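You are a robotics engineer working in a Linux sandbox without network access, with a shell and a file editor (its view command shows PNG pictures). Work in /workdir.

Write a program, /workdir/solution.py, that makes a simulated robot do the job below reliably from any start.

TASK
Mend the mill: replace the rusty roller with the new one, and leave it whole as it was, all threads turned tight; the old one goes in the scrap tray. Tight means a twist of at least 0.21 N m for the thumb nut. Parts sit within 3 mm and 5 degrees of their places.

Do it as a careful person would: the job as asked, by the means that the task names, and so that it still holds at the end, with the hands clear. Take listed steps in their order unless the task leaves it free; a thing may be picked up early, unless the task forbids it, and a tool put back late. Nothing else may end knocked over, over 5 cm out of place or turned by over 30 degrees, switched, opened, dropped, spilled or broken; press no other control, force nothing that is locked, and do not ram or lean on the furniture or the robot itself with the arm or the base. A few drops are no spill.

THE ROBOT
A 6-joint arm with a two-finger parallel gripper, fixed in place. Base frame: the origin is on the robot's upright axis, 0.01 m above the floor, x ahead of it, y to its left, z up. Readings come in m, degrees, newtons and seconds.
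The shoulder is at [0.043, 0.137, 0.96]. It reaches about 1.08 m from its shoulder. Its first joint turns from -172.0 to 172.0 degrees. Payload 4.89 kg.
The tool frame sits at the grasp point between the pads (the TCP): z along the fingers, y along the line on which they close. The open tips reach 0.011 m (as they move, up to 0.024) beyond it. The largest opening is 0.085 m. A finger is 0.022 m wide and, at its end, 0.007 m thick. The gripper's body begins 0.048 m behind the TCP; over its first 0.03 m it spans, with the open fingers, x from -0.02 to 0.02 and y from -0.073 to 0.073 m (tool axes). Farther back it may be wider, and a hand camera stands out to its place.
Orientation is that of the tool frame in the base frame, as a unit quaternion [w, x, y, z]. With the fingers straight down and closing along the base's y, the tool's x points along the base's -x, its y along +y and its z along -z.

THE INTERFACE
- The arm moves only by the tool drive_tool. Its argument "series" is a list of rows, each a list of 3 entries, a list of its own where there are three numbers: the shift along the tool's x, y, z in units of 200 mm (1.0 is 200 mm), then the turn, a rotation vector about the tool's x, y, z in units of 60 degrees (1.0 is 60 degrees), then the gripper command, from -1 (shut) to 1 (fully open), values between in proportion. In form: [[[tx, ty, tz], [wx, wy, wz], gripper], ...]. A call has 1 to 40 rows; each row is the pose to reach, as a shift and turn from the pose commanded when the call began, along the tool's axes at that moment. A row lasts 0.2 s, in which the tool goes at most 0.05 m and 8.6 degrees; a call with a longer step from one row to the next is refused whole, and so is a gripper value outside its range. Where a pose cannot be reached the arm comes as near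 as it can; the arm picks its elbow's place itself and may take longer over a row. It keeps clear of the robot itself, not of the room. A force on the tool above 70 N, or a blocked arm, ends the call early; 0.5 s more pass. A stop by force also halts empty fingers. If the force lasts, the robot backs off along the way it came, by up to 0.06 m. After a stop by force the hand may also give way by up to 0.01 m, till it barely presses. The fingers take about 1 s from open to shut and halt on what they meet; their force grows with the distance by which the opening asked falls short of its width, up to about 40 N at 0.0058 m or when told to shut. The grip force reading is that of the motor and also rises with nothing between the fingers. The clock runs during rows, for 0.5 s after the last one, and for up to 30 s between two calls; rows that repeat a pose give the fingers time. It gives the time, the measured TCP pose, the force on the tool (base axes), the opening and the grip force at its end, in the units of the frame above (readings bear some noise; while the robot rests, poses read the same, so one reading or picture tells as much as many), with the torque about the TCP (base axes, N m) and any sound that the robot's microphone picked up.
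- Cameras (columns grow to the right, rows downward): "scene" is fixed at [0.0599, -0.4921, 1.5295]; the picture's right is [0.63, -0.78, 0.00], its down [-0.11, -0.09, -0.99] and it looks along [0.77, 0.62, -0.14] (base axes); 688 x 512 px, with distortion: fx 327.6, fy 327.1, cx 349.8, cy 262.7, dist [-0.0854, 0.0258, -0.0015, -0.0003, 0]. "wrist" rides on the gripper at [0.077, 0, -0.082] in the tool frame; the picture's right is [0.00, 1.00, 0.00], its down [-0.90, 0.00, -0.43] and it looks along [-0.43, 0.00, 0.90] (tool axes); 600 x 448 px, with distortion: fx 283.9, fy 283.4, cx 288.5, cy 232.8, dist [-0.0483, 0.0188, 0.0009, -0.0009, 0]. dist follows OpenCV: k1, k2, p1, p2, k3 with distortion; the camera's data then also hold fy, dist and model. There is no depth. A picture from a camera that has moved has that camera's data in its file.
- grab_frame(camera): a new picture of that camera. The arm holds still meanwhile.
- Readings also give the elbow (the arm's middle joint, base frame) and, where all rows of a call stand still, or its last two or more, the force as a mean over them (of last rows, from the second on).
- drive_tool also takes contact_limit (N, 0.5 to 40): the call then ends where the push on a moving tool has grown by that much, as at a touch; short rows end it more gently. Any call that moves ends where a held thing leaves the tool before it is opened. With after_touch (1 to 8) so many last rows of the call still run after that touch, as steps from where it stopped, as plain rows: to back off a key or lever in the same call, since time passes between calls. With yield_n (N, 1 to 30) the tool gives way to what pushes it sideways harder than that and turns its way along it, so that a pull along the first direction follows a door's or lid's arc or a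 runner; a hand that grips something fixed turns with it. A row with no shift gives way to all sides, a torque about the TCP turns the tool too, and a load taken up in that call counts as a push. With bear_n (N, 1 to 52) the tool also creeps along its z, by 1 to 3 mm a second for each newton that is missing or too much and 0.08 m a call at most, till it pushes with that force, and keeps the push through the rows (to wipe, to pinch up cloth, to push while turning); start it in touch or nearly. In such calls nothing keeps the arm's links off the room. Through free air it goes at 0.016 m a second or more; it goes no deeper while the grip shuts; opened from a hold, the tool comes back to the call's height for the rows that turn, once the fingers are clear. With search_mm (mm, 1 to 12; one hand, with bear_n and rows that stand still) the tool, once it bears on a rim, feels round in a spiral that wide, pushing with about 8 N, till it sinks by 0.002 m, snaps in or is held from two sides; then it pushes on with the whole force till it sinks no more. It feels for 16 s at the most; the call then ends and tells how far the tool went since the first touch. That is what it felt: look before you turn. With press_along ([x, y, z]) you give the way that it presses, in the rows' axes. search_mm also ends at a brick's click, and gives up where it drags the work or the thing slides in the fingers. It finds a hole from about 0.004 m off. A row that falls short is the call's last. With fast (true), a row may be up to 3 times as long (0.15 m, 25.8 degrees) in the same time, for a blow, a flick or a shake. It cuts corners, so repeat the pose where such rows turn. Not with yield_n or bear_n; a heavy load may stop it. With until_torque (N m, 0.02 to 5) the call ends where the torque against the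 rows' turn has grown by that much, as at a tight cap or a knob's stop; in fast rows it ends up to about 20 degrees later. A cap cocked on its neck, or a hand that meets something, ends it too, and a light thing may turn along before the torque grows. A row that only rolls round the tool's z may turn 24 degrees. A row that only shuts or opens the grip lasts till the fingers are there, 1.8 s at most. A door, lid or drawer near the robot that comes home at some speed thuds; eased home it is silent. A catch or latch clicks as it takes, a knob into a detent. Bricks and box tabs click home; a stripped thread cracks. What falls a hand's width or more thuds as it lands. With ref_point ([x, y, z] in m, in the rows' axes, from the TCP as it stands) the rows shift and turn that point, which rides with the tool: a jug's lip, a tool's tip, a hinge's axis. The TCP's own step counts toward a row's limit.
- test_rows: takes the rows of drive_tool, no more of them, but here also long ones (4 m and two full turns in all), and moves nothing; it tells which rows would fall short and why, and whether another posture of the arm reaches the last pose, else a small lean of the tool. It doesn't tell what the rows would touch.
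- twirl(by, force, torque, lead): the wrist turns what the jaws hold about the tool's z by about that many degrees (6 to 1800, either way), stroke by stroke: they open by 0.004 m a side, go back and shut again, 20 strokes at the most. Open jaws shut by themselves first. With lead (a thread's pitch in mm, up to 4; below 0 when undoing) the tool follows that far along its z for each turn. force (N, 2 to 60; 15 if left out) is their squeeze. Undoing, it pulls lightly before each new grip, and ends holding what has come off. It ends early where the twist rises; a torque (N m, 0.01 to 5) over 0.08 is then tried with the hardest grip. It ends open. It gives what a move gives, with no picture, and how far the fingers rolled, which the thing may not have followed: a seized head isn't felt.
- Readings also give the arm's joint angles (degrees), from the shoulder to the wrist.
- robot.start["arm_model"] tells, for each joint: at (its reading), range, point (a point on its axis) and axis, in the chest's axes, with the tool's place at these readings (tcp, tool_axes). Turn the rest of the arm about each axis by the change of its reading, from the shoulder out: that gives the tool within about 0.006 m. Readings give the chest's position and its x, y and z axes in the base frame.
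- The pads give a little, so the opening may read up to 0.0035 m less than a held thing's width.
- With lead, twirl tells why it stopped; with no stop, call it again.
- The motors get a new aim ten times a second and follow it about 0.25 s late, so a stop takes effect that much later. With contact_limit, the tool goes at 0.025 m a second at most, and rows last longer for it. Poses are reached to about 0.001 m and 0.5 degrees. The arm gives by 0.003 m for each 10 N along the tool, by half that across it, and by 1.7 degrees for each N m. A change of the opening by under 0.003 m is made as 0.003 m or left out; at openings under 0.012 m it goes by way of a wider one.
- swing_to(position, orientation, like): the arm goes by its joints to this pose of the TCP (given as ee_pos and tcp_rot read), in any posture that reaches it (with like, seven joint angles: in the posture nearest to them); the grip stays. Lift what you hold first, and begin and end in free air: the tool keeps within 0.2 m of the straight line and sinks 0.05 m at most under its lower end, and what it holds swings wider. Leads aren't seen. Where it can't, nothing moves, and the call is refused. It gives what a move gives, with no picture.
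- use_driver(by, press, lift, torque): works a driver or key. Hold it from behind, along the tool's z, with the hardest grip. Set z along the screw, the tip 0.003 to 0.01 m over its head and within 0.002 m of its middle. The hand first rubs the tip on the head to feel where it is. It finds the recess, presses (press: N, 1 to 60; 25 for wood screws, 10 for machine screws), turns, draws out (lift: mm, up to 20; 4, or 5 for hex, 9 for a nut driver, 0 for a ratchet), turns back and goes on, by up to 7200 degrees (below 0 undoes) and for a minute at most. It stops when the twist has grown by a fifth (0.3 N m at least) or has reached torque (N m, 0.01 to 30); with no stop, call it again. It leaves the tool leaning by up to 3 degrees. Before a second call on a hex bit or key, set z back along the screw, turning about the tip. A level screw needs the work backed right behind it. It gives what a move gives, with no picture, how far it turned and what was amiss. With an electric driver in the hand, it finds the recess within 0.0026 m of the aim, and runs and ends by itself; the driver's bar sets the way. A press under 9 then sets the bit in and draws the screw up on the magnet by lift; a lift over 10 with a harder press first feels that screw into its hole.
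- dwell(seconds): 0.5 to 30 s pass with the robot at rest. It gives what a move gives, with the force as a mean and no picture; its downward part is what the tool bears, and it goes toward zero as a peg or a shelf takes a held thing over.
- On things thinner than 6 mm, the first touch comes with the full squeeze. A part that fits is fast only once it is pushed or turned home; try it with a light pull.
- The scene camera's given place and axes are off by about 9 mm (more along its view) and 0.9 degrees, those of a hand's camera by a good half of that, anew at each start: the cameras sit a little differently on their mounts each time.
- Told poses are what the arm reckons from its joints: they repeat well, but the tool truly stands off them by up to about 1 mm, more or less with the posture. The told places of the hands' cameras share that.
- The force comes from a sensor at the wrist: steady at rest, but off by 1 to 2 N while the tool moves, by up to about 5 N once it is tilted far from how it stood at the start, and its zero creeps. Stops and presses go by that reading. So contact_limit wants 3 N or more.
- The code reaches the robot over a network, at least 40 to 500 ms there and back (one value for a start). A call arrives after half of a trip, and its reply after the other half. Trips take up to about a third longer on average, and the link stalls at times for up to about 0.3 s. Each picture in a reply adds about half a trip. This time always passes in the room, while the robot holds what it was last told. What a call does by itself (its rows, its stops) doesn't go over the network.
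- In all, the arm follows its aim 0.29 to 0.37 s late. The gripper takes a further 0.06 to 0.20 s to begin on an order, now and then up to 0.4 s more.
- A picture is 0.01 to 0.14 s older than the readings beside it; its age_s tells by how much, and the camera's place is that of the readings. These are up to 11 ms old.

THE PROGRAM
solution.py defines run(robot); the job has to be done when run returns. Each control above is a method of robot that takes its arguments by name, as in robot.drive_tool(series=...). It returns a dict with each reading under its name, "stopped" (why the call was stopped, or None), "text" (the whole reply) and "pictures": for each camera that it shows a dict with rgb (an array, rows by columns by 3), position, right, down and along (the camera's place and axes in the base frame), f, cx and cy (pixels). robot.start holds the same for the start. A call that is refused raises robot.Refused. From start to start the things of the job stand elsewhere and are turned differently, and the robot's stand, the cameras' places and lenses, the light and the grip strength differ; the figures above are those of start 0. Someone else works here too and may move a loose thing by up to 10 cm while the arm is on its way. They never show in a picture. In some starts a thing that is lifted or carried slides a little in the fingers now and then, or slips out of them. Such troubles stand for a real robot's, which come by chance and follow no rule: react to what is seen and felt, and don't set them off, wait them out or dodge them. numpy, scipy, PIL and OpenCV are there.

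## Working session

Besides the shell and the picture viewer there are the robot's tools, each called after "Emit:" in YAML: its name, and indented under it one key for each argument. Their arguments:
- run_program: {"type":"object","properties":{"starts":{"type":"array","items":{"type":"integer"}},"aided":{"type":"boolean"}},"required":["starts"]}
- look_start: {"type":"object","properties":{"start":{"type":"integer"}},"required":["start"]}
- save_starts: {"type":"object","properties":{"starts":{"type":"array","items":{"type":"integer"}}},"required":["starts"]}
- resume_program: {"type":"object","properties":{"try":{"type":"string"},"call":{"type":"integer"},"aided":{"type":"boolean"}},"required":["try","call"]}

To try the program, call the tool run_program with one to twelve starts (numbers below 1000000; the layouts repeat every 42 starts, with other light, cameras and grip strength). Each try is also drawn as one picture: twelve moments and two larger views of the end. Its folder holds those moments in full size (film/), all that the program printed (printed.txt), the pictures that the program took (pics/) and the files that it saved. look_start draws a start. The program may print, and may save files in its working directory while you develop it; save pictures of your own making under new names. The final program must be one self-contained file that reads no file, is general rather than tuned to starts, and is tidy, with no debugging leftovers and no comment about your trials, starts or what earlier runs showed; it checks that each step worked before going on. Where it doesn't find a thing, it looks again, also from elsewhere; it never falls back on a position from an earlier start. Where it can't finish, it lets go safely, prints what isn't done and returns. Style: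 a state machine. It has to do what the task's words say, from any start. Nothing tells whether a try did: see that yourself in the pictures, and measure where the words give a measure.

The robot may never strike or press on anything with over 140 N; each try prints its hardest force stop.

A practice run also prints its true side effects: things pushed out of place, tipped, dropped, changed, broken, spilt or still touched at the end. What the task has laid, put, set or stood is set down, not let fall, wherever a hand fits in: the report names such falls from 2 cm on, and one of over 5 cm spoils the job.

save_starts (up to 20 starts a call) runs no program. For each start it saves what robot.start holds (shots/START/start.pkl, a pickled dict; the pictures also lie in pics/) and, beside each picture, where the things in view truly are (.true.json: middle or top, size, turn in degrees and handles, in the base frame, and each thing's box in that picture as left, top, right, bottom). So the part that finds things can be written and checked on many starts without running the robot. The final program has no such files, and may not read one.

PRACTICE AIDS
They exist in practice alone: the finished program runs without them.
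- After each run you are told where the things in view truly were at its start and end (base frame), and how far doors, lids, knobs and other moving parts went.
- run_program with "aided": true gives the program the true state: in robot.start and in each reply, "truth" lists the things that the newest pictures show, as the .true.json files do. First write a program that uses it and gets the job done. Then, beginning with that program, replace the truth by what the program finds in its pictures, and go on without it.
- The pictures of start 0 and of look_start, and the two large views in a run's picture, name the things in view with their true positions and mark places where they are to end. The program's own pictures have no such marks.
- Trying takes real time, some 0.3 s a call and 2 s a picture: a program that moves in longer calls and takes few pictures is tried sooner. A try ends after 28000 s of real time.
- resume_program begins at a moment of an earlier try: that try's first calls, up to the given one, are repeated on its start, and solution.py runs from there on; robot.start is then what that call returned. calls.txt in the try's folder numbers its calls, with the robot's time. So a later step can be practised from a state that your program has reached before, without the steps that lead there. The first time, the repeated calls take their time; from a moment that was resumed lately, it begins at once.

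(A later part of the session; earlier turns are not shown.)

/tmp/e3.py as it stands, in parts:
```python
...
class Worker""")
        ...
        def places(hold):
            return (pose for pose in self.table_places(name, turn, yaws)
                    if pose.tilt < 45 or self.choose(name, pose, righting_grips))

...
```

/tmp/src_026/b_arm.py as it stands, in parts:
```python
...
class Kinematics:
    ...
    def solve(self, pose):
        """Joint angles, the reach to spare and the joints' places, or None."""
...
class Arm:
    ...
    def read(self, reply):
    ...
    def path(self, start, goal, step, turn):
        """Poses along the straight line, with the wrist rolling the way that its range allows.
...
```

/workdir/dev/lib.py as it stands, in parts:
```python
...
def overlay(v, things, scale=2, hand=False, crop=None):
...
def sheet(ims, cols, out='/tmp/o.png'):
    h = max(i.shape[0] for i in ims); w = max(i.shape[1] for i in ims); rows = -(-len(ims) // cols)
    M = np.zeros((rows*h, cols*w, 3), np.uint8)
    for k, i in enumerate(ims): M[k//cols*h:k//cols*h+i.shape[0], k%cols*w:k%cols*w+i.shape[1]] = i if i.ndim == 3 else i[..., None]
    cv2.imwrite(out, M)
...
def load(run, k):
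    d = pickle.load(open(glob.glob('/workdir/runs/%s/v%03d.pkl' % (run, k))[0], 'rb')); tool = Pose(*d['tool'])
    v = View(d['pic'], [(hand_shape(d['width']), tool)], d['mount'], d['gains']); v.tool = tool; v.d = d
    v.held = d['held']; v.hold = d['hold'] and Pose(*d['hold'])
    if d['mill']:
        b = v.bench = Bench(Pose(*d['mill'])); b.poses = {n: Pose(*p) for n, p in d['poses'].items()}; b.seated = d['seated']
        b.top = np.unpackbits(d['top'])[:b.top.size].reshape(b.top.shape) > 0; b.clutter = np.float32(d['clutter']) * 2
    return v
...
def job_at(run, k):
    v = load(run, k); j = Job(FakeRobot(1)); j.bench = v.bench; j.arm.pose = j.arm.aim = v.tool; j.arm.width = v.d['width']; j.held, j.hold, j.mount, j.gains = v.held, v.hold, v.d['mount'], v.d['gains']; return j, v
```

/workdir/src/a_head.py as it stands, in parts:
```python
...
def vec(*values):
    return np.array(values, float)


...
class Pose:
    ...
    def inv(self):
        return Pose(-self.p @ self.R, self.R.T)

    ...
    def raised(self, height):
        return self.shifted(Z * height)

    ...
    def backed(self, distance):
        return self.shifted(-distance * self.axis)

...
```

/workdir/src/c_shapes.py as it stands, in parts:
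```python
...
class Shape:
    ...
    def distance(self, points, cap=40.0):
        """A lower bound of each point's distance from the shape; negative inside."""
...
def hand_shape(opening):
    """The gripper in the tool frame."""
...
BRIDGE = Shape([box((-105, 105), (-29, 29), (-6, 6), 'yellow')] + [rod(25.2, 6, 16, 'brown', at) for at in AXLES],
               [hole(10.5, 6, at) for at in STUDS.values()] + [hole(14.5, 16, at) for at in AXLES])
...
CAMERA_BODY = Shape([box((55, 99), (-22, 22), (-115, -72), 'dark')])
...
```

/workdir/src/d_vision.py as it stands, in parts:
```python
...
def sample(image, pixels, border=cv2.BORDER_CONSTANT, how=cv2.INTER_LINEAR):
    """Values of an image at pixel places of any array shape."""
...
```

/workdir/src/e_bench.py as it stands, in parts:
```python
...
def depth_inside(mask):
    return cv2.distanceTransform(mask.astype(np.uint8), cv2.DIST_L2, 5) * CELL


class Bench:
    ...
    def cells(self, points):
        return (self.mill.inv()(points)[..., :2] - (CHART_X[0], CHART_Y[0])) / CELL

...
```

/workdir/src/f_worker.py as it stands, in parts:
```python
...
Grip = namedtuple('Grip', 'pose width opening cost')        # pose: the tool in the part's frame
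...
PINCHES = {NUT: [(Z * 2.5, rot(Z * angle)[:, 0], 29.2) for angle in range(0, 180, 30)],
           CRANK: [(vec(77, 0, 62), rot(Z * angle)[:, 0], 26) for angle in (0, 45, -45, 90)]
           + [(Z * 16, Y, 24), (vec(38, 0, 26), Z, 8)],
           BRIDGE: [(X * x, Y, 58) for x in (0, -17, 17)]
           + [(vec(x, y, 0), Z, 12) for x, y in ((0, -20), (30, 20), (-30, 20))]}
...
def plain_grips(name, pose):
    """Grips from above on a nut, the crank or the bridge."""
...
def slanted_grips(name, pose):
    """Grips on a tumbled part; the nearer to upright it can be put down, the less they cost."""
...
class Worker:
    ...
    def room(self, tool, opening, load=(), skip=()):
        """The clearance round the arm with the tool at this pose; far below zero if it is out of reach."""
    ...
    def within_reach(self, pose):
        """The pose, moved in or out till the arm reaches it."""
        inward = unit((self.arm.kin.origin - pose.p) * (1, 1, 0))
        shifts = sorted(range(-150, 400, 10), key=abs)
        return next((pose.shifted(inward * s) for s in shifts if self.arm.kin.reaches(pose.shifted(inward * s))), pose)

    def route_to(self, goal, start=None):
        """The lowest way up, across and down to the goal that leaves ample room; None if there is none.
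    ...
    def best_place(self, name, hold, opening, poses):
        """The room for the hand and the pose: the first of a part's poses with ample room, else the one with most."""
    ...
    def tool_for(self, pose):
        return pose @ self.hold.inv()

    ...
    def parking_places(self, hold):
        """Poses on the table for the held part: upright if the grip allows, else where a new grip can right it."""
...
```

```bash
cd /workdir && cat dev/trace.py dev/which.py dev/inject.py dev/slips.py dev/b27.py dev/lib.py dev/ed.py lg; ls runs 2>/dev/null | tail -12; ls
```

```text
# ======== development tracing (not part of the final program)
import pickle, time, functools, traceback
np.set_printoptions(suppress=True, linewidth=200, precision=1)
T = dict(job=None, calls=0, pics=0, clock=0, depth=0); LOGF = open('log.txt', 'w')
def L(*a):
    print('%4d %4.0fs p%-3d' % (T['calls'], T['clock'], T['pics']), ' ' * T['depth'], *a, file=LOGF, flush=True)
def ms(p):
    b = T['job'] and T['job'].bench; q = b.mill.inv() @ p if b else p
    return '%s y%.1f t%.1f' % (q.p, q.yaw, min(q.tilt, 180 - q.tilt) if q.tilt > 110 else q.tilt)
def fmt(v):
    if isinstance(v, Pose): return ms(v)
    if isinstance(v, Grip): return 'grip(h%.0f l%.0f o%d)' % (bearing(-v.pose.R[:, 0]), -np.degrees(np.arcsin(v.pose.R[2, 0])), v.opening)
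    if isinstance(v, (float, np.floating)): return '%.2f' % v
    if isinstance(v, tuple): return '(' + ' '.join(fmt(x) for x in v) + ')'
    if isinstance(v, list): return '[%d]' % len(v)
    if isinstance(v, (str, int, bool, np.bool_, type(None))) or (isinstance(v, np.ndarray) and v.size < 9): return str(v)
    return '.'
def trace(cls, name, head=False, extra=None):
    f = getattr(cls, name) if cls else globals()[name]
    @functools.wraps(f)
    def g(*a, **k):
        t = time.process_time(); args = ' '.join(fmt(x) for x in a[1:])
        if head: L('>', name, args); T['depth'] += 1
        try: r = f(*a, **k)
        except Exception as e:
            L('!', name, repr(e)); raise
        finally:
            if head: T['depth'] -= 1
        t = time.process_time() - t
        if not head or r is not None: L(name, '' if head else args, '->', fmt(r), extra(a[0]) if extra else '', '(%.0fs cpu)' % t if t > 2 else '')
        return r
    setattr(cls, name, g) if cls else globals().__setitem__(name, g)
def armstate(a): return '@%s F%s w%.1f %s' % (ms(a.pose), a.force, a.width, ' '.join(l[:70] for l in a.text.split('\n') if l.startswith(('stopped', 'sound', 'out of'))))
for n in ('insert', 'recover'):
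    if hasattr(Job, n): trace(Worker if hasattr(Worker, n) else Job, n, True)
for n in ('unmoved', 'all_as_known', 'choose'): trace(Worker, n)
for n in ('sits', 'spots_for', 'scrapped'):
    if hasattr(Job, n): trace(Job, n)
_tw = Arm.twirl
def tw_(self, *a, **k):
    n = T['calls']; r = _tw(self, *a, **k); L('twirl', a, T['calls'] - n, armstate(self)); return r
Arm.twirl = tw_
_feel = Arm.feel
def feel_(self, goal, *a, **k):
    r = _feel(self, goal, *a, **k)
    if r: L('touch', ms(self.pose), 'short %.1f' % norm(self.pose.p - goal.p), 'F', self.force)
    return r
Arm.feel = feel_
def staged(name, f):
    def g(job):
        L('==', name)
        try: return f(job)
        except Exception as e: L('!!', repr(e)); raise
    return g
for n in STATES: STATES[n] = (staged(n, STATES[n][0]),) + STATES[n][1:]
trace(Bench, 'find'); trace(None, 'calibrate'); trace(None, 'spot_mill')
_merit = Bench.merit
def merit_(self, name, views, pose):
    r = _merit(self, name, views, pose); who = traceback.extract_stack(limit=3)
    if not any(w.name in ('find', 'sight_hold') for w in who): L('merit', name, len(views), ms(pose), '%.2f' % r)
    return r
Bench.merit = merit_
_sight = Worker.sight_hold
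def sight_(self, hold, play):
    r = _sight(self, hold, play); pt = hold.inv()(Z * 12)
    L('sight', self.held, play, 'shift', r[0](pt) - hold(pt), 'turn', rotvec(r[0].R @ hold.R.T), 'merit %.2f w%.1f' % (r[1], self.arm.width)); return r
Worker.sight_hold = sight_
_see = Worker.see
def see_(self):
    v = _see(self); T['pics'] += 1; pk = lambda p: p and (p.p, p.R); b = self.bench
    pickle.dump(dict(pic=v.picture, tool=pk(self.arm.pose), width=self.arm.width, held=self.held, hold=pk(self.hold), mount=self.mount, gains=self.gains,
                     mill=b and pk(b.mill), poses=b and {n: pk(p) for n, p in b.poses.items()}, seated=b and b.seated, top=b and np.packbits(b.top), clutter=b and np.uint8(b.clutter / 2)), open('v%03d.pkl' % T['pics'], 'wb'))
    return v
Worker.see = see_
_init = Job.__init__
def init_(self, robot): T['job'] = self; self.bench = None; _init(self, robot)
Job.__init__ = init_
class Spy:
    def __init__(s, r): s.r = r; s.start = r.start; s.Refused = r.Refused
    def __getattr__(s, n):
        def f(**k):
            rep = getattr(s.r, n)(**k); T['calls'] += 1; T['clock'] = rep.get('clock', T['clock'])
            odd = [l[:90] for l in rep['text'].split('\n') if l.startswith(('sound', 'heard', 'out of', 'the tool went')) or (l.startswith('stopped') and n == 'drive_tool' and 'contact_limit' not in k)]
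            if odd: L('**', odd)
            return rep
        return f
_run = run
def run(robot):
    try: _run(Spy(robot))
    except Exception: L(traceback.format_exc()); print('EXC', traceback.format_exc()[-200:])
    import resource; L('end cpu %.0f mem %.0f' % (time.process_time(), resource.getrusage(0).ru_maxrss / 1000))
_route = Worker.travel
def route_(self, goal):
    if self.held:
        r = self.route_to(goal)
        if r and norm((r[0].p - r[-1].p)[:2]) > 5: L('route', self.held, ' '.join(str(self.bench.mill.inv()((p @ self.hold).p).round().astype(int)) for p in r))
    _route(self, goal)
Worker.travel = route_

WHICH = {'[0.264, 0.4146, 1.1129, 0.1883, 0.4144, 1.196]': 3, '[0.3547, 0.4288, 1.1684, 0.2783, 0.4287, 1.2516]': 64, '[0.4003, 0.4219, 1.1648, 0.3244, 0.4218, 1.2477]': 108, '[0.4263, 0.4236, 1.137, 0.3504, 0.4233, 1.22]': 102, '[0.1997, 0.511, 1.1791, 0.1257, 0.5111, 1.2581]': 106, '[0.3544, 0.2655, 1.0903, 0.279, 0.2655, 1.1718]': 39, '[0.2141, 0.518, 1.1032, 0.1383, 0.5178, 1.1861]': 23, '[0.5487, -0.1134, 1.0866, 0.4727, -0.1139, 1.1697]': 33, '[0.3533, -0.2998, 1.1418, 0.2772, -0.3001, 1.2248]': 8, '[0.466, 0.2679, 1.0746, 0.39, 0.2676, 1.1573]': 42, '[0.416, 0.2996, 1.162, 0.3398, 0.2994, 1.245]': 5, '[0.3966, 0.329, 1.1317, 0.3206, 0.3288, 1.2148]': 17, '[0.3765, 0.3024, 1.1098, 0.3004, 0.3024, 1.1925]': 35, '[0.5568, 0.0619, 1.0904, 0.4808, 0.0619, 1.1733]': 26, '[-0.1357, 0.5298, 1.1032, -0.2118, 0.5295, 1.1858]': 27, '[0.1996, 0.4188, 1.0771, 0.1239, 0.4187, 1.1601]': 21, '[0.1579, 0.4944, 1.1281, 0.0819, 0.494, 1.2111]': 9, '[0.1161, 0.548, 1.1247, 0.04, 0.5477, 1.2075]': 2, '[0.2758, 0.3947, 1.0906, 0.1999, 0.3945, 1.1738]': 68, '[0.2417, 0.5526, 1.0718, 0.1655, 0.5528, 1.1547]': 11, '[0.4282, 0.3445, 1.0795, 0.352, 0.3445, 1.1626]':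 25, '[-0.0948, 0.5053, 1.107, -0.1709, 0.5047, 1.1901]': 13, '[-0.0749, 0.5397, 1.1324, -0.1508, 0.5396, 1.2153]': 6, '[0.3347, 0.4492, 1.1434, 0.2588, 0.4492, 1.2262]': 14, '[0.2726, 0.4547, 1.1314, 0.1968, 0.4548, 1.2145]': 94, '[-0.0053, 0.5202, 1.12, -0.081, 0.52, 1.203]': 19, '[0.5605, -0.0127, 1.0766, 0.4845, -0.013, 1.1596]': 29, '[0.116, 0.4915, 1.1403, 0.0401, 0.491, 1.2233]': 60, '[0.0288, 0.5334, 1.1785, -0.0471, 0.5333, 1.2613]': 30, '[0.4514, 0.332, 1.1676, 0.3758, 0.3316, 1.2507]': 24, '[-0.155, 0.4981, 1.1058, -0.2311, 0.4977, 1.1887]': 36, '[0.5837, -0.0451, 1.0897, 0.5076, -0.0451, 1.1727]': 52, '[0.1327, 0.5449, 1.1501, 0.0569, 0.5444, 1.2332]': 41, '[0.6095, 0.1941, 1.09, 0.5336, 0.1942, 1.1732]': 66, '[0.3283, 0.4044, 1.0757, 0.2523, 0.4041, 1.1586]': 7, '[0.5477, 0.1964, 1.1291, 0.4717, 0.1961, 1.212]': 0, '[0.3394, 0.2788, 1.1015, 0.2632, 0.2787, 1.1845]': 31, '[-0.1581, 0.4476, 1.1728, -0.2341, 0.4476, 1.2555]': 22, '[0.272, 0.4779, 1.108, 0.196, 0.4778, 1.1908]': 20, '[0.3825, 0.2864, 1.158, 0.3065, 0.2861, 1.2408]': 110, '[0.256, 0.4983, 1.1825, 0.18, 0.4982, 1.2655]': 10, '[-0.1918, 0.4337, 1.1904, -0.267, 0.4337, 1.2721]': 18, '[0.1049, 0.5097, 1.1454, 0.0292, 0.5094, 1.2283]': 15, '[-0.1994, 0.4856, 1.1006, -0.2756, 0.4856, 1.1836]': 43, '[0.4093, 0.2754, 1.1149, 0.3335, 0.2751, 1.1979]': 32, '[0.374, 0.4181, 1.1235, 0.2977, 0.4178, 1.2064]': 37, '[0.4442, 0.2703, 1.1569, 0.3679, 0.2698, 1.2396]': 12, '[0.3298, 0.3332, 1.1361, 0.2539, 0.3331, 1.219]': 16, '[0.3738, -0.3226, 1.0948, 0.2978, -0.3229, 1.1781]': 4, '[0.1277, 0.4811, 1.1356, 0.0519, 0.4809, 1.2188]': 40, '[0.4521, 0.3621, 1.0894, 0.3761, 0.362, 1.172]': 38, '[-0.2383, 0.4062, 1.0795, -0.3142, 0.4062, 1.1626]': 1, '[0.4934, 0.1584, 1.1105, 0.4174, 0.1578, 1.1937]': 28, '[0.3781, 0.2641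, 1.0879, 0.3023, 0.2639, 1.1708]': 34}
def which(robot):
    s = robot.start; return WHICH.get(str(np.round(list(s['ee_pos']) + list(s['pictures']['wrist']['position']), 4).tolist()))

# ---- injected drops (practice only)
import random
D = dict(left=None)
_drive = Arm.drive
def drive_(self, poses, **o):
    if D['left'] is not None and self.held_width and norm(poses[-1].p - self.aim.p) > 3 and 'bear_n' not in o:
        if D['left'] < min(len(poses), 36):
            k = D['left']; D['left'] = None
            steps = [self.aim.inv() @ p for p in (poses + poses[-1:] * 4)[:k + 4]]
            g = min(1, (self.held_width + 14) / 42.5 - 1)
            rows = [[(s.p / 200).tolist(), (rotvec(s.R) / 60).tolist(), g if i >= k + 1 else -1] for i, s in enumerate(steps)]
            j = T['job']; L('DROP', j.held, ms(poses[k] @ j.hold))
            self.read(self.robot.drive_tool(series=rows)); self.aim = self.pose; self.opening = self.width
            self.robot.dwell(seconds=3)
            raise Slipped('dropped')
        D['left'] -= min(len(poses), 36)
    return _drive(self, poses, **o)
Arm.drive = drive_
TN = {'crank': 'mill crank', 'left nut': 'thumb nut', 'right nut': 'thumb nut', 'bridge': 'bridge plate', 'rusty roller': 'rusty roller', 'new roller': 'roller'}
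def true_place(job, name):
    b = job.bench; out = []
    for cam in ('wrist', 'scene'):
        for t in job.arm.robot.grab_frame(camera=cam).get('truth', []):
            if t['name'] == TN[name]:
                c = np.array(t['centre']) * 1000
                if all(norm(p(SHAPES[n].middle) - c) > 8 for n, p in b.poses.items() if n != name and SHAPES[n] is SHAPES[name]): out.append((c, t))
        if out: return out[0]
    return None, None

P_DROP, MAX_DROPS = 0.3, 3
_take = Worker.take
def take_(self, name):
    D['left'] = None; _take(self, name)
    if 'seed' not in D: D['seed'] = 1; random.seed(str(self.arm.robot.start['pictures']['wrist']['f']) + str(self.arm.robot.start['ee_pos']))
    if D.get('n', 0) < MAX_DROPS and D.get('last') != name and random.random() < P_DROP: D['left'] = random.randrange(0, 34)
Worker.take = take_
_ff = Worker.find_fallen
def ff_(self):
    name = self.held; D['n'] = D.get('n', 0) + 1; D['last'] = name
    c, t = true_place(self, name)
    L('TRUE', name, 'unseen' if c is None else (self.bench.mill.inv()(c), t['tilt']))
    _ff(self)
Worker.find_fallen = ff_
_jaws = Arm.jaws
def jaws_(self, o): D['left'] = None; _jaws(self, o)
Arm.jaws = jaws_

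# ---- batch 27: bridge drops at set distances, tightness check
PLAN = {6: (12, 100), 29: (130, 60), 30: (70, 35)}
_drive2 = Arm.drive
def drive2_(self, poses, **o):
    j = T['job']
    if D.get('at') and j.held == 'bridge' and not o:
        ds = [norm(((p @ j.hold).p - j.bench.mill.p)[:2]) - D['at'] for p in [self.aim] + poses]
        if min(ds) < 0 < max(ds): D['left'] = int(np.argmin(np.abs(ds[1:]))); D['at'] = None
    return _drive2(self, poses, **o)
Arm.drive = drive2_
def arm_drop(d):
    def f(job): D['at'] = d
    return f
def series(job):
    a = job.arm
    def yaw(name):
        c = job.bench.seat(name).p
        return [t['yaw'] for cam in ('wrist',) for t in a.robot.grab_frame(camera=cam).get('truth', []) if t['name'] == 'thumb nut' and norm(np.array(t['centre']) * 1000 - c) < 15]
    for name in STUDS:
        job.reach_for(name, plain_grips); out = [yaw(name)]
        if name == 'right nut': a.robot.twirl(by=-150, force=25, lead=-PITCH); out.append(yaw(name))
        for t in (0.1, 0.15, 0.21, 0.25, 0.3, 0.3, 0.35, 0.4, 0.5, 0.6, 0.8, 1.1):
            r = a.robot.twirl(by=360, force=25, lead=PITCH, torque=t)
            out.append((t, yaw(name), 'T' if 'rose to the torque' in r['text'] else r['stopped'], 'crack' in r['text'] or ''))
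        L('TORQUE', name, out); a.read(r); a.aim = a.pose; a.jaws(45); a.go(a.pose.raised(45), 8)
_run2 = run
def run(robot):
    global P_DROP
    s = which(robot)
    if s in PLAN:
        P_DROP = 0
        STATES['undo the right nut'] = (STATES['undo the right nut'][0], 'a1'); STATES['a1'] = (arm_drop(PLAN[s][0]), 'take off the bridge')
        STATES['take off the bridge'] = (STATES['take off the bridge'][0], 'a2'); STATES['a2'] = (arm_drop(PLAN[s][1]), 'put on the bridge')
        STATES['put on the bridge'] = (staged('put on', lambda job: (job.bench.height_of('bridge') < 40 and job.check_rollers('drive roller', 'sound roller', 'rusty roller'), job.put_on('bridge', pace=1.0))), 'tighten the left nut')
        STATES['put on the crank'] = (STATES['put on the crank'][0], 'withdraw')
    if s == 4:
        P_DROP = 0; STATES['undo the left nut'] = (series, None)
    _run2(robot)
trace(Arm, 'press')
import pickle, glob, json, sys, time
exec(''.join(open(f).read() for f in sorted(glob.glob('/workdir/src/[a-z]_*.py'))))
np.set_printoptions(suppress=True, linewidth=200, precision=2)
def load_views(path):
    return [View(p, [(hand_shape(w), Pose(tp, tR))], np.zeros(7)) for p, tp, tR, w in pickle.load(open(path, 'rb'))]
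MILL1 = Pose([80.7,723.0,877.5], rot(Z*2.62)); MOUNT1 = np.array([0.2,-4.2,-6.9,0.23,0.03,0.59,0])
def load_shot(path, width=85):
    p = pickle.load(open(path, 'rb'))
    v = View(p, [(hand_shape(p.get('width', width)), Pose(np.array(p['tool'][0])*1000, p['tool'][1]))], MOUNT1); v.truth = p.get('truth'); return v
def overlay(v, things, scale=2, hand=False, crop=None):
    im = cv2.resize(v.picture['rgb'][:, :, ::-1].copy(), None, fx=scale, fy=scale, interpolation=cv2.INTER_CUBIC)
    for k, (s, p) in enumerate(things):
        e = v.edges_of(s, p); e = e[v.shows(p(e[:, :3]), [t for j, t in enumerate(things) if j != k])]
        for x, y in (v.project(p(e[:, :3])) + 0.5) * scale - 0.5: cv2.circle(im, (int(round(x*8)), int(round(y*8))), 6, (0, 255, 0), -1, cv2.LINE_AA, 3)
    if hand:
        for x, y in (v.project(v.riders[0][1](v.riders[0][0].edges[:, :3])) + 0.5) * scale - 0.5: cv2.circle(im, (int(round(x*8)), int(round(y*8))), 6, (255, 0, 255), -1, cv2.LINE_AA, 3)
    if crop is not None:
        c = v.project(np.array(crop[0])[None])[0] * scale; r = int(crop[1] * scale)
        im = cv2.getRectSubPix(im, (2*r, 2*r), (float(c[0]), float(c[1])))
    return im
def sheet(ims, cols, out='/tmp/o.png'):
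    h = max(i.shape[0] for i in ims); w = max(i.shape[1] for i in ims); rows = -(-len(ims) // cols)
    M = np.zeros((rows*h, cols*w, 3), np.uint8)
    for k, i in enumerate(ims): M[k//cols*h:k//cols*h+i.shape[0], k%cols*w:k%cols*w+i.shape[1]] = i if i.ndim == 3 else i[..., None]
    cv2.imwrite(out, M)
def truth_of(start):
    out = []
    for f in glob.glob('/workdir/shots/%d/pics/*.true.json' % start):
        j = json.load(open(f)); out += j if isinstance(j, list) else j.get('things', j)
    return out
import os
def survey(start, run='017'):
    vs = load_views('/workdir/runs/%s_start%d/views.pkl' % (run, start))[-9:]
    c = '/workdir/runs/%s_start%d/cal.pkl' % (run, start)
    if not os.path.exists(c):
        m, mill = spot_mill(vs[:2]); mill = max((mill, mill.spun(180)), key=lambda q: q.R[:, 1] @ q.p)
        mill, mount, ok = calibrate(vs, mill, np.zeros(7), 30); pickle.dump((mill.p, mill.R, mount), open(c, 'wb'))
    p, R, mount = pickle.load(open(c, 'rb'))
    for v in vs: v.remount(mount)
    return vs, Pose(p, R)
STARTS = (10,24,26,40,41,4,8,35,27)
def load(run, k):
    d = pickle.load(open(glob.glob('/workdir/runs/%s/v%03d.pkl' % (run, k))[0], 'rb')); tool = Pose(*d['tool'])
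    v = View(d['pic'], [(hand_shape(d['width']), tool)], d['mount'], d['gains']); v.tool = tool; v.d = d
    v.held = d['held']; v.hold = d['hold'] and Pose(*d['hold'])
    if d['mill']:
        b = v.bench = Bench(Pose(*d['mill'])); b.poses = {n: Pose(*p) for n, p in d['poses'].items()}; b.seated = d['seated']
        b.top = np.unpackbits(d['top'])[:b.top.size].reshape(b.top.shape) > 0; b.clutter = np.float32(d['clutter']) * 2
    return v
class FakeRobot:
    def __init__(s, start): s.start = pickle.load(open('/workdir/shots/%d/start.pkl' % start, 'rb'))
def job_at(run, k):
    v = load(run, k); j = Job(FakeRobot(1)); j.bench = v.bench; j.arm.pose = j.arm.aim = v.tool; j.arm.width = v.d['width']; j.held, j.hold, j.mount, j.gains = v.held, v.hold, v.d['mount'], v.d['gains']; return j, v
def sub(f, a, b):
    f = '/workdir/src/' + f if '/' not in f else f
    s = open(f).read(); assert s.count(a) == 1, (f, s.count(a), a); open(f, 'w').write(s.replace(a, b))
def between(f, a, b, new):
    f = '/workdir/src/' + f if '/' not in f else f
    s = open(f).read(); i = s.index(a); j = s.index(b, i + 1) if b else len(s); open(f, 'w').write(s[:i] + new + s[j:])
#!/bin/bash
# lg RUN [grep-pattern]: compact log
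for d in /workdir/runs/$1; do echo "# $(basename $d)"; grep -E "${2:-.}" $d/log.txt | sed -E -e 's/ +/ /g' -e 's/\[ /[/g' -e 's/ \]/]/g' -e 's/^ ?([0-9]+) [0-9]+s /\1 /' | cut -c1-${W:-130}; done
028_start4
028_start6
029_start11
029_start12
029_start16
029_start17
029_start23
029_start28
029_start29
029_start30
029_start4
029_start6
__pycache__
dev
lg
mk.sh
pics
runs
shots
solution.py
src
start0
summ.py
```

```bash
cd /workdir && W=170 ./lg '029_start17' '.' | tail -22; W=170 ./lg '029_start30' '.' | tail -14;  W=170 ./lg '029_start16' '.' | tail -8; ls runs/029_start17/v*.pkl | tail -1; ls runs/029_start30/v*.pkl | tail -1; ls runs/029_start16/v*.pkl | tail -1; cat dev/t5.py; df -h /workdir | tail -1
```

```text
330 p58 choose crank [-281.1 141.2 -121.4] y-112.4 t89.6 . -> None 
330 p58 choose crank [-301.1 101.2 -121.4] y-112.4 t89.6 . -> grip(h-90 l-60 o42) 
330 p58 choose crank [-198.7 141.1 -121.4] y-157.4 t89.6 . -> grip(h-90 l-60 o42) 
330 p58 ! recover Trouble('there is no free way for the arm')
330 p58 > recover .
331 p59 sight crank True shift [0. 0. 0.] turn [0. 0. 0.] merit 0.96 w8.1
331 p59 choose crank [-281.1 121.2 -121.4] y-112.4 t89.6 . -> None 
331 p59 choose crank [-281.1 101.2 -121.4] y-112.4 t89.6 . -> grip(h-90 l-60 o42) 
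331 p59 choose crank [-261.1 101.2 -121.4] y-112.4 t89.6 . -> None 
331 p59 choose crank [-261.1 121.2 -121.4] y-112.4 t89.6 . -> None 
331 p59 choose crank [-218.7 161.1 -121.4] y-157.4 t89.6 . -> grip(h-90 l-60 o42) 
331 p59 choose crank [-301.1 121.2 -121.4] y-112.4 t89.6 . -> None 
331 p59 choose crank [-238.7 141.1 -121.4] y-157.4 t89.6 . -> grip(h-90 l-60 o42) 
331 p59 choose crank [-281.1 81.2 -121.4] y-112.4 t89.6 . -> grip(h90 l50 o42) 
331 p59 choose crank [-258.7 121.1 -121.4] y-157.4 t89.6 . -> grip(h-90 l-60 o42) 
331 p59 choose crank [-218.7 141.1 -121.4] y-157.4 t89.6 . -> grip(h-90 l-60 o42) 
331 p59 choose crank [-281.1 141.2 -121.4] y-112.4 t89.6 . -> None 
331 p59 choose crank [-301.1 101.2 -121.4] y-112.4 t89.6 . -> grip(h-90 l-60 o42) 
331 p59 choose crank [-198.7 141.1 -121.4] y-157.4 t89.6 . -> grip(h-90 l-60 o42) 
331 p59 ! recover Trouble('there is no free way for the arm')
332 p59 touch [79.4 341.1 -103.8] y113.2 t50.3 short 7.8 F [-1.1 0.8 3.2]
337 p59 end cpu 120 mem 249
347 p69 > recover .
347 p69 == put on
353 p71 merit drive roller 2 [-0.8 17.8 -118.3] y14.9 t0.5 1.03
353 p71 sits drive roller [2] -> True 
353 p71 merit sound roller 2 [-34.1 -17.1 -118.6] y0.1 t0.3 0.96
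353 p71 sits sound roller [2] -> True 
353 p71 merit rusty roller 2 [34.6 -17.7 -119.] y-1.5 t0.6 1.07
353 p71 sits rusty roller [2] -> True 
353 p71 choose bridge [-6.8 -99.2 -113.6] y-6.3 t35.8 . -> None 
359 p73 merit bridge 2 [-7.3 -99.1 -112.9] y-6.3 t35.9 1.03
359 p73 choose bridge [-7.3 -99.1 -112.9] y-6.3 t35.9 . None -> None 
359 p73 !! Trouble('the hand has no room at the bridge')
359 p73 > recover .
361 p73 end cpu 339 mem 252
477 p96 choose new roller [225.2 -30.4 -128.3] y3.8 t0.0 . . -> grip(h-0 l-0 o30) 
477 p96 choose new roller [180. 90. -135.3] y3.8 t0.0 . . -> grip(h-0 l-0 o30) 
477 p96 spots_for new roller . . -> [36] 
482 p98 merit new roller 2 [258.9 25.8 -119.4] y147.0 t83.4 0.96
482 p98 choose new roller [258.9 25.8 -119.4] y147.0 t83.4 . . -> None 
482 p98 !! Trouble('the hand has no room at the new roller')
482 p98 > recover .
484 p98 end cpu 309 mem 260
runs/029_start17/v059.pkl
runs/029_start30/v073.pkl
runs/029_start16/v098.pkl
exec(open('/workdir/dev/lib.py').read())
exec(open('/workdir/dev/t3.py').read().split("j, v = job_at")[0].split('\n', 1)[1])
class Done(Exception): pass
def chain(j, name):
    b = j.bench; b.inland = depth_inside(b.top)
    for k in range(4):
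        if j.choose(name, b.poses[name], plain_grips): print(' upright'); return
        g = show(j, name)
        if not g: return
        j.grip, j.held, j.hold, j.taken_from = g, name, g.pose.inv(), b.poses.pop(name); j.arm.pose = j.arm.aim = (j.taken_from @ g.pose).raised(25); j.arm.width = g.width
        def carry(places, h):
            t = time.time(); room, pose = j.best_place(name, j.hold, g.opening, places(j.hold)); print(' place room', room, '%.1fs' % (time.time() - t), 'route', j.route_to(j.tool_for(pose.raised(50))) is not None); return pose
        j.carry = carry; j.set_down = lambda pose: b.poses.__setitem__(name, pose)
        j.park(); j.held = None
chain(job_at('026_start12', 86)[0], 'left nut'); chain(job_at('026_start17', 101)[0], 'crank'); chain(job_at('027_start17', 30)[0], 'crank')
/dev/vda        252G  8.9G   73G  11% /
```

```bash
cd /workdir && cat dev/t3.py; cat > dev/t6.py <<'E'
exec(open('/workdir/dev/lib.py').read())
j, v = job_at('029_start17', 59); b = j.bench; b.inland = depth_inside(b.top); a = j.arm
def s(p): 
    r = a.kin.solve(p); return {k: round(float(r[k])) for k in r if k != 'chain'} if r else None
print(b.mill.inv()(a.aim.p), s(a.aim), j.room(a.aim, a.width, j.load(a.aim)))
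for h in (20, 50, 100, 200):
    u = j.within_reach(a.aim.raised(h)); print(h, b.mill.inv()(u.p), s(u), j.room(u, a.width, j.load(u)))
for k in (55,56,57,58): 
    w = load('029_start17', k); print(k, w.held, b.mill.inv()(w.tool.p), s(w.tool))
print({n: b.mill.inv()(p.p) for n, p in b.poses.items()})
print(sample(b.clutter, b.cells(a.aim(hand_shape(8).cloud))).max(), sample(b.clutter, b.cells(a.aim(CAMERA_BODY.cloud))).max(), b.distance(a.kin.solve(a.aim)['chain'][1:], (), 90), b.mill.inv()(a.kin.solve(a.aim)['chain']))
E
python dev/t6.py;  W=170 ./lg '029_start17' '!|touch|sight|\*\*' | tail -14
```

```text
exec(open('/workdir/dev/lib.py').read())
def show(j, name):
    b = j.bench; pose = b.poses[name]; q = b.mill.inv() @ pose
    print(name, q.p, 'yaw %.0f tilt %.0f r %.0f' % (q.yaw, q.tilt, norm((pose.p - j.arm.kin.origin)[:2])))
    t = time.time(); gs = slanted_grips(name, pose); t1 = time.time(); g = j.choose(name, pose, slanted_grips)
    print(' grips', len(gs), '%.1fs %.1fs' % (t1 - t, time.time() - t1), g and ('cost %.1f width %s slant %.0f room %.1f' % (g.cost, g.width, angle_between((pose @ g.pose).axis, -Z), j.best_place(name, g.pose.inv(), g.opening, [pose])[0])))
    return g
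j, v = job_at('026_start12', 86); print({n: (j.bench.mill.inv() @ p).p.round() for n, p in j.bench.poses.items() if n not in j.bench.seated}); show(j, 'left nut')
j, v = job_at('026_start17', 101); show(j, 'crank')
for run, ks in (('026_start11', (23, 24, 25, 26)), ('026_start16', (25, 26, 27, 28))):
    j, v = job_at(run, ks[-1]); vs = [load(run, k) for k in ks]; b = j.bench
    t = time.time(); pose, m = b.find('bridge', vs[:2], b.landings('bridge', b.place_of('bridge'))); print('find', m, time.time() - t)
    b.poses['bridge'] = pose; g = show(j, 'bridge')
    if g:
        turn = next(t for t, c in ways_to_rest(BRIDGE, pose) if stays_above(BRIDGE, t, g.pose, g.width))
        b.poses['bridge'] = resting(BRIDGE, b.mill.R @ turn, b.mill([-280, -40, TABLE])); show(j, 'bridge')
[ 79.41 341.38 -59.12] {'swing': 27, 'lift': 7, 'nod': 148, 'bend': 60, 'roll': 151, 'spare': 15, 'length': 802} 30.0
20 [ 79.41 341.38 -39.12] {'swing': 27, 'lift': 8, 'nod': 147, 'bend': 60, 'roll': 151, 'spare': 16, 'length': 801} 30.0
50 [ 79.41 341.38  -9.12] {'swing': 27, 'lift': 11, 'nod': 145, 'bend': 60, 'roll': 151, 'spare': 17, 'length': 800} 30.0
100 [ 79.41 341.38  40.88] {'swing': 27, 'lift': 14, 'nod': 141, 'bend': 60, 'roll': 151, 'spare': 15, 'length': 802} 30.0
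200 [ 79.41 341.38 140.88] {'swing': 27, 'lift': 15, 'nod': 128, 'bend': 60, 'roll': 151, 'spare': 3, 'length': 814} 30.0
55 crank [  79.69  341.09 -103.72] {'swing': 27, 'lift': 2, 'nod': 149, 'bend': 60, 'roll': 151, 'spare': 11, 'length': 806}
56 crank [ 79.41 341.38 -59.12] {'swing': 27, 'lift': 7, 'nod': 148, 'bend': 60, 'roll': 151, 'spare': 15, 'length': 802}
57 crank [ 79.41 341.38 -59.12] {'swing': 27, 'lift': 7, 'nod': 148, 'bend': 60, 'roll': 151, 'spare': 15, 'length': 802}
58 crank [ 79.41 341.38 -59.12] {'swing': 27, 'lift': 7, 'nod': 148, 'bend': 60, 'roll': 151, 'spare': 15, 'length': 802}
{'frame': array([0., 0., 0.]), 'drive roller': array([  -0. ,   17. , -120.3]), 'sound roller': array([ -34. ,  -17. , -120.3]), 'tray': array([ 411.73,   44.41, -135.3 ]), 'stand': array([ 225.24,  -30.46, -135.3 ]), 'new roller': array([ 138.83,  -83.2 , -135.3 ]), 'left nut': array([-179.72,   69.87, -128.32]), 'right nut': array([ 180.57,   69.6 , -127.22]), 'bridge': array([  -0.17,  130.35, -128.79]), 'rusty roller': array([ 439.56,   85.27, -112.43])}
0.0 0.0 90 [[ 137.21 -302.25  130.32]
 [ 255.01   57.15   27.36]
 [ 127.66   98.89   27.36]
 [ 150.59  168.84   95.05]]
269 p44 sight rusty roller False shift [-0.5 0.1 0.3] turn [-0.4 0.1 0.2] merit 1.45 w40.9
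276 p46 sight rusty roller True shift [0. 0. 0.] turn [0. 0. 0.] merit 1.14 w40.9
283 p46 touch [408.5 33.6 -97.3] y-117.4 t30.2 short 8.4 F [-0.5 0. -5.3]
325 p55 sight crank False shift [0.5 0.4 -0.4] turn [0.3 0.2 -0.7] merit 0.92 w8.1
326 p55 !! Trouble('there is no free way for the arm')
328 p56 sight crank True shift [0. 0. 0.] turn [0. 0. 0.] merit 0.92 w8.1
328 p56 ! recover Trouble('there is no free way for the arm')
329 p57 sight crank True shift [0. 0. 0.] turn [0. 0. 0.] merit 0.92 w8.1
329 p57 ! recover Trouble('there is no free way for the arm')
330 p58 sight crank True shift [0. 0. 0.] turn [0. 0. 0.] merit 0.95 w8.1
330 p58 ! recover Trouble('there is no free way for the arm')
331 p59 sight crank True shift [0. 0. 0.] turn [0. 0. 0.] merit 0.96 w8.1
331 p59 ! recover Trouble('there is no free way for the arm')
332 p59 touch [79.4 341.1 -103.8] y113.2 t50.3 short 7.8 F [-1.1 0.8 3.2]
```

```bash
cd /workdir && cat > dev/t6.py <<'E'
exec(open('/workdir/dev/lib.py').read())
j, v = job_at('029_start17', 59); b = j.bench; b.inland = depth_inside(b.top); a = j.arm
def s(p): 
    r = a.kin.solve(p); return {k: round(float(r[k])) for k in r if k != 'chain'} if r else None
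w = load('029_start17', 55); j.taken_from = w.tool @ w.hold; j.grip = Grip(w.hold.inv(), 8, 24, 20)
t = time.time(); places = j.parking_places(j.hold); print(len(places), time.time() - t)
for pose in places:
    tool = j.tool_for(pose.raised(26)); up = j.within_reach(tool.raised(40))
    print(b.mill.inv()(tool.p), s(tool), j.best_place('crank', j.hold, 24, [pose])[0], j.route_to(up) is not None, j.route_to(tool, up) is not None)
tool = j.tool_for(places[0].raised(66))
for p in a.path(a.aim.raised(100), tool.raised(100), 40, 25): print(s(p), j.room(p, 8, j.load(p)))
E
python dev/t6.py
```

```text
8 1.3876521587371826
[-276.22   25.09  -75.75] {'swing': 66, 'lift': 36, 'nod': 186, 'bend': 122, 'roll': -149, 'spare': 242, 'length': 575} 12.0 False True
[-276.22    5.09  -75.75] {'swing': 67, 'lift': 37, 'nod': 188, 'bend': 122, 'roll': -149, 'spare': 260, 'length': 557} 12.0 False True
[-216.22  -54.91  -75.75] {'swing': 63, 'lift': 43, 'nod': 199, 'bend': 120, 'roll': -152, 'spare': 342, 'length': 475} 12.0 False True
[-296.22   25.09  -75.75] {'swing': 68, 'lift': 35, 'nod': 184, 'bend': 123, 'roll': -148, 'spare': 232, 'length': 585} 12.0 False True
[-276.22   45.09  -75.75] {'swing': 66, 'lift': 35, 'nod': 184, 'bend': 122, 'roll': -150, 'spare': 225, 'length': 592} 12.0 False True
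[-256.22  -34.91  -75.75] {'swing': 66, 'lift': 41, 'nod': 193, 'bend': 122, 'roll': -149, 'spare': 305, 'length': 512} 12.0 False True
[-236.22  -54.91  -75.75] {'swing': 65, 'lift': 42, 'nod': 197, 'bend': 121, 'roll': -150, 'spare': 332, 'length': 485} 12.0 False True
[-255.09  -26.22  -75.75] {'swing': 41, 'lift': 45, 'nod': 170, 'bend': 43, 'roll': 117, 'spare': 312, 'length': 505} 11.410079956054688 True True
{'swing': 27, 'lift': 14, 'nod': 136, 'bend': 55, 'roll': 144, 'spare': 14, 'length': 803} 30.0
{'swing': 25, 'lift': 10, 'nod': 116, 'bend': 45, 'roll': 124, 'spare': 3, 'length': 814} 30.0
{'swing': 26, 'lift': 8, 'nod': 81, 'bend': 40, 'roll': 89, 'spare': -37, 'length': 854} -99.0
{'swing': 28, 'lift': 10, 'nod': 55, 'bend': 45, 'roll': 56, 'spare': -102, 'length': 919} -99.0
{'swing': 31, 'lift': 11, 'nod': 39, 'bend': 56, 'roll': 33, 'spare': -162, 'length': 979} -99.0
{'swing': 36, 'lift': 11, 'nod': 32, 'bend': 70, 'roll': 18, 'spare': -200, 'length': 1017} -99.0
{'swing': 41, 'lift': 11, 'nod': 29, 'bend': 84, 'roll': 5, 'spare': -213, 'length': 1030} -99.0
{'swing': 47, 'lift': 11, 'nod': 29, 'bend': 98, 'roll': -7, 'spare': -199, 'length': 1016} -99.0
{'swing': 52, 'lift': 12, 'nod': 32, 'bend': 112, 'roll': -20, 'spare': -159, 'length': 976} -99.0
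{'swing': 58, 'lift': 12, 'nod': 39, 'bend': 125, 'roll': -36, 'spare': -94, 'length': 911} -99.0
{'swing': 62, 'lift': 12, 'nod': 53, 'bend': 136, 'roll': -58, 'spare': -6, 'length': 823} -99.0
{'swing': 66, 'lift': 37, 'nod': 107, 'bend': 140, 'roll': -89, 'spare': 92, 'length': 725} 30.0
{'swing': 67, 'lift': 45, 'nod': 146, 'bend': 136, 'roll': -122, 'spare': 176, 'length': 641} 30.0
{'swing': 67, 'lift': 49, 'nod': 166, 'bend': 127, 'roll': -142, 'spare': 224, 'length': 593} 30.0
{'swing': 66, 'lift': 50, 'nod': 172, 'bend': 122, 'roll': -149, 'spare': 242, 'length': 575} 30.0
```

```bash
cd /workdir && cat > dev/t6.py <<'E'
exec(open('/workdir/dev/lib.py').read())
j, v = job_at('029_start30', 73); b = j.bench; b.inland = depth_inside(b.top); a = j.arm
pose = b.poses['bridge']; q = b.mill.inv() @ pose; print(q.p, q.R)
def rooms(g):
    tool = pose @ g.pose
    return [round(j.room(c, g.opening, skip=('bridge',)), 1) for c in (tool, tool.backed(45), tool.raised(35))]
PINCHES[BRIDGE] = [(X * x, Y, 58) for x in (0, -17, 17, -35, 35, 60, -60)] + [(vec(x, y, 0), Z, 12) for x, y in ((0, -20), (30, 20), (-30, 20), (62, 20), (-62, 20), (62, -20), (-62, -20))]
gs = plain_grips('bridge', pose) + slanted_grips('bridge', pose)
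print(len(gs))
for g in sorted(gs, key=lambda g: -min(rooms(g)))[:12]: print(g.width, g.pose.p, '%.1f' % g.cost, (b.mill.inv() @ pose @ g.pose).axis, rooms(g))
sheet([overlay(load('029_start30', k), [(BRIDGE, pose)], 1) for k in (72, 73)], 2)
E
python dev/t6.py
```

```text
[  -6.75  -99.19 -113.55] [[ 0.99  0.09 -0.06]
 [-0.11  0.81 -0.58]
 [-0.01  0.59  0.81]]
405
12 [70.07 42.07  0.  ] 49.1 [-0.71 -0.55 -0.44] [-8.8, 0.4, -3.4]
12 [69.94 39.57  0.  ] 47.1 [-0.71 -0.55 -0.44] [-9.5, -1.2, -3.3]
12 [70.56 36.43  0.  ] 45.1 [-0.71 -0.55 -0.44] [np.float64(-11.3), -1.6, -1.7]
12 [71.7  31.56  0.  ] 42.1 [-0.71 -0.55 -0.44] [np.float64(-11.5), -3.4, 1.6]
12 [76.69 31.29  0.  ] 45.1 [-0.71 -0.55 -0.44] [-11.8, -3.3, 5.0]
12 [-70.56  36.43   0.  ] 45.1 [ 0.57 -0.69 -0.45] [-12.3, -5.3, -11.3]
12 [-70.56  36.43   0.  ] 45.1 [ 0.57 -0.69 -0.45] [-12.3, -5.3, -11.3]
12 [-79.89  31.21   0.  ] 47.1 [ 0.57 -0.69 -0.45] [-12.4, -1.6, -7.0]
12 [82.33 31.78  0.  ] 49.1 [-0.71 -0.55 -0.44] [-12.5, -3.0, 8.7]
12 [-71.7   31.56   0.  ] 42.1 [ 0.57 -0.69 -0.45] [-12.8, -4.1, -9.1]
12 [-71.7   31.56   0.  ] 42.1 [ 0.57 -0.69 -0.45] [-12.8, -4.1, -9.1]
12 [79.89 31.21  0.  ] 47.1 [-0.71 -0.55 -0.44] [-13.0, -3.2, 7.4]
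```

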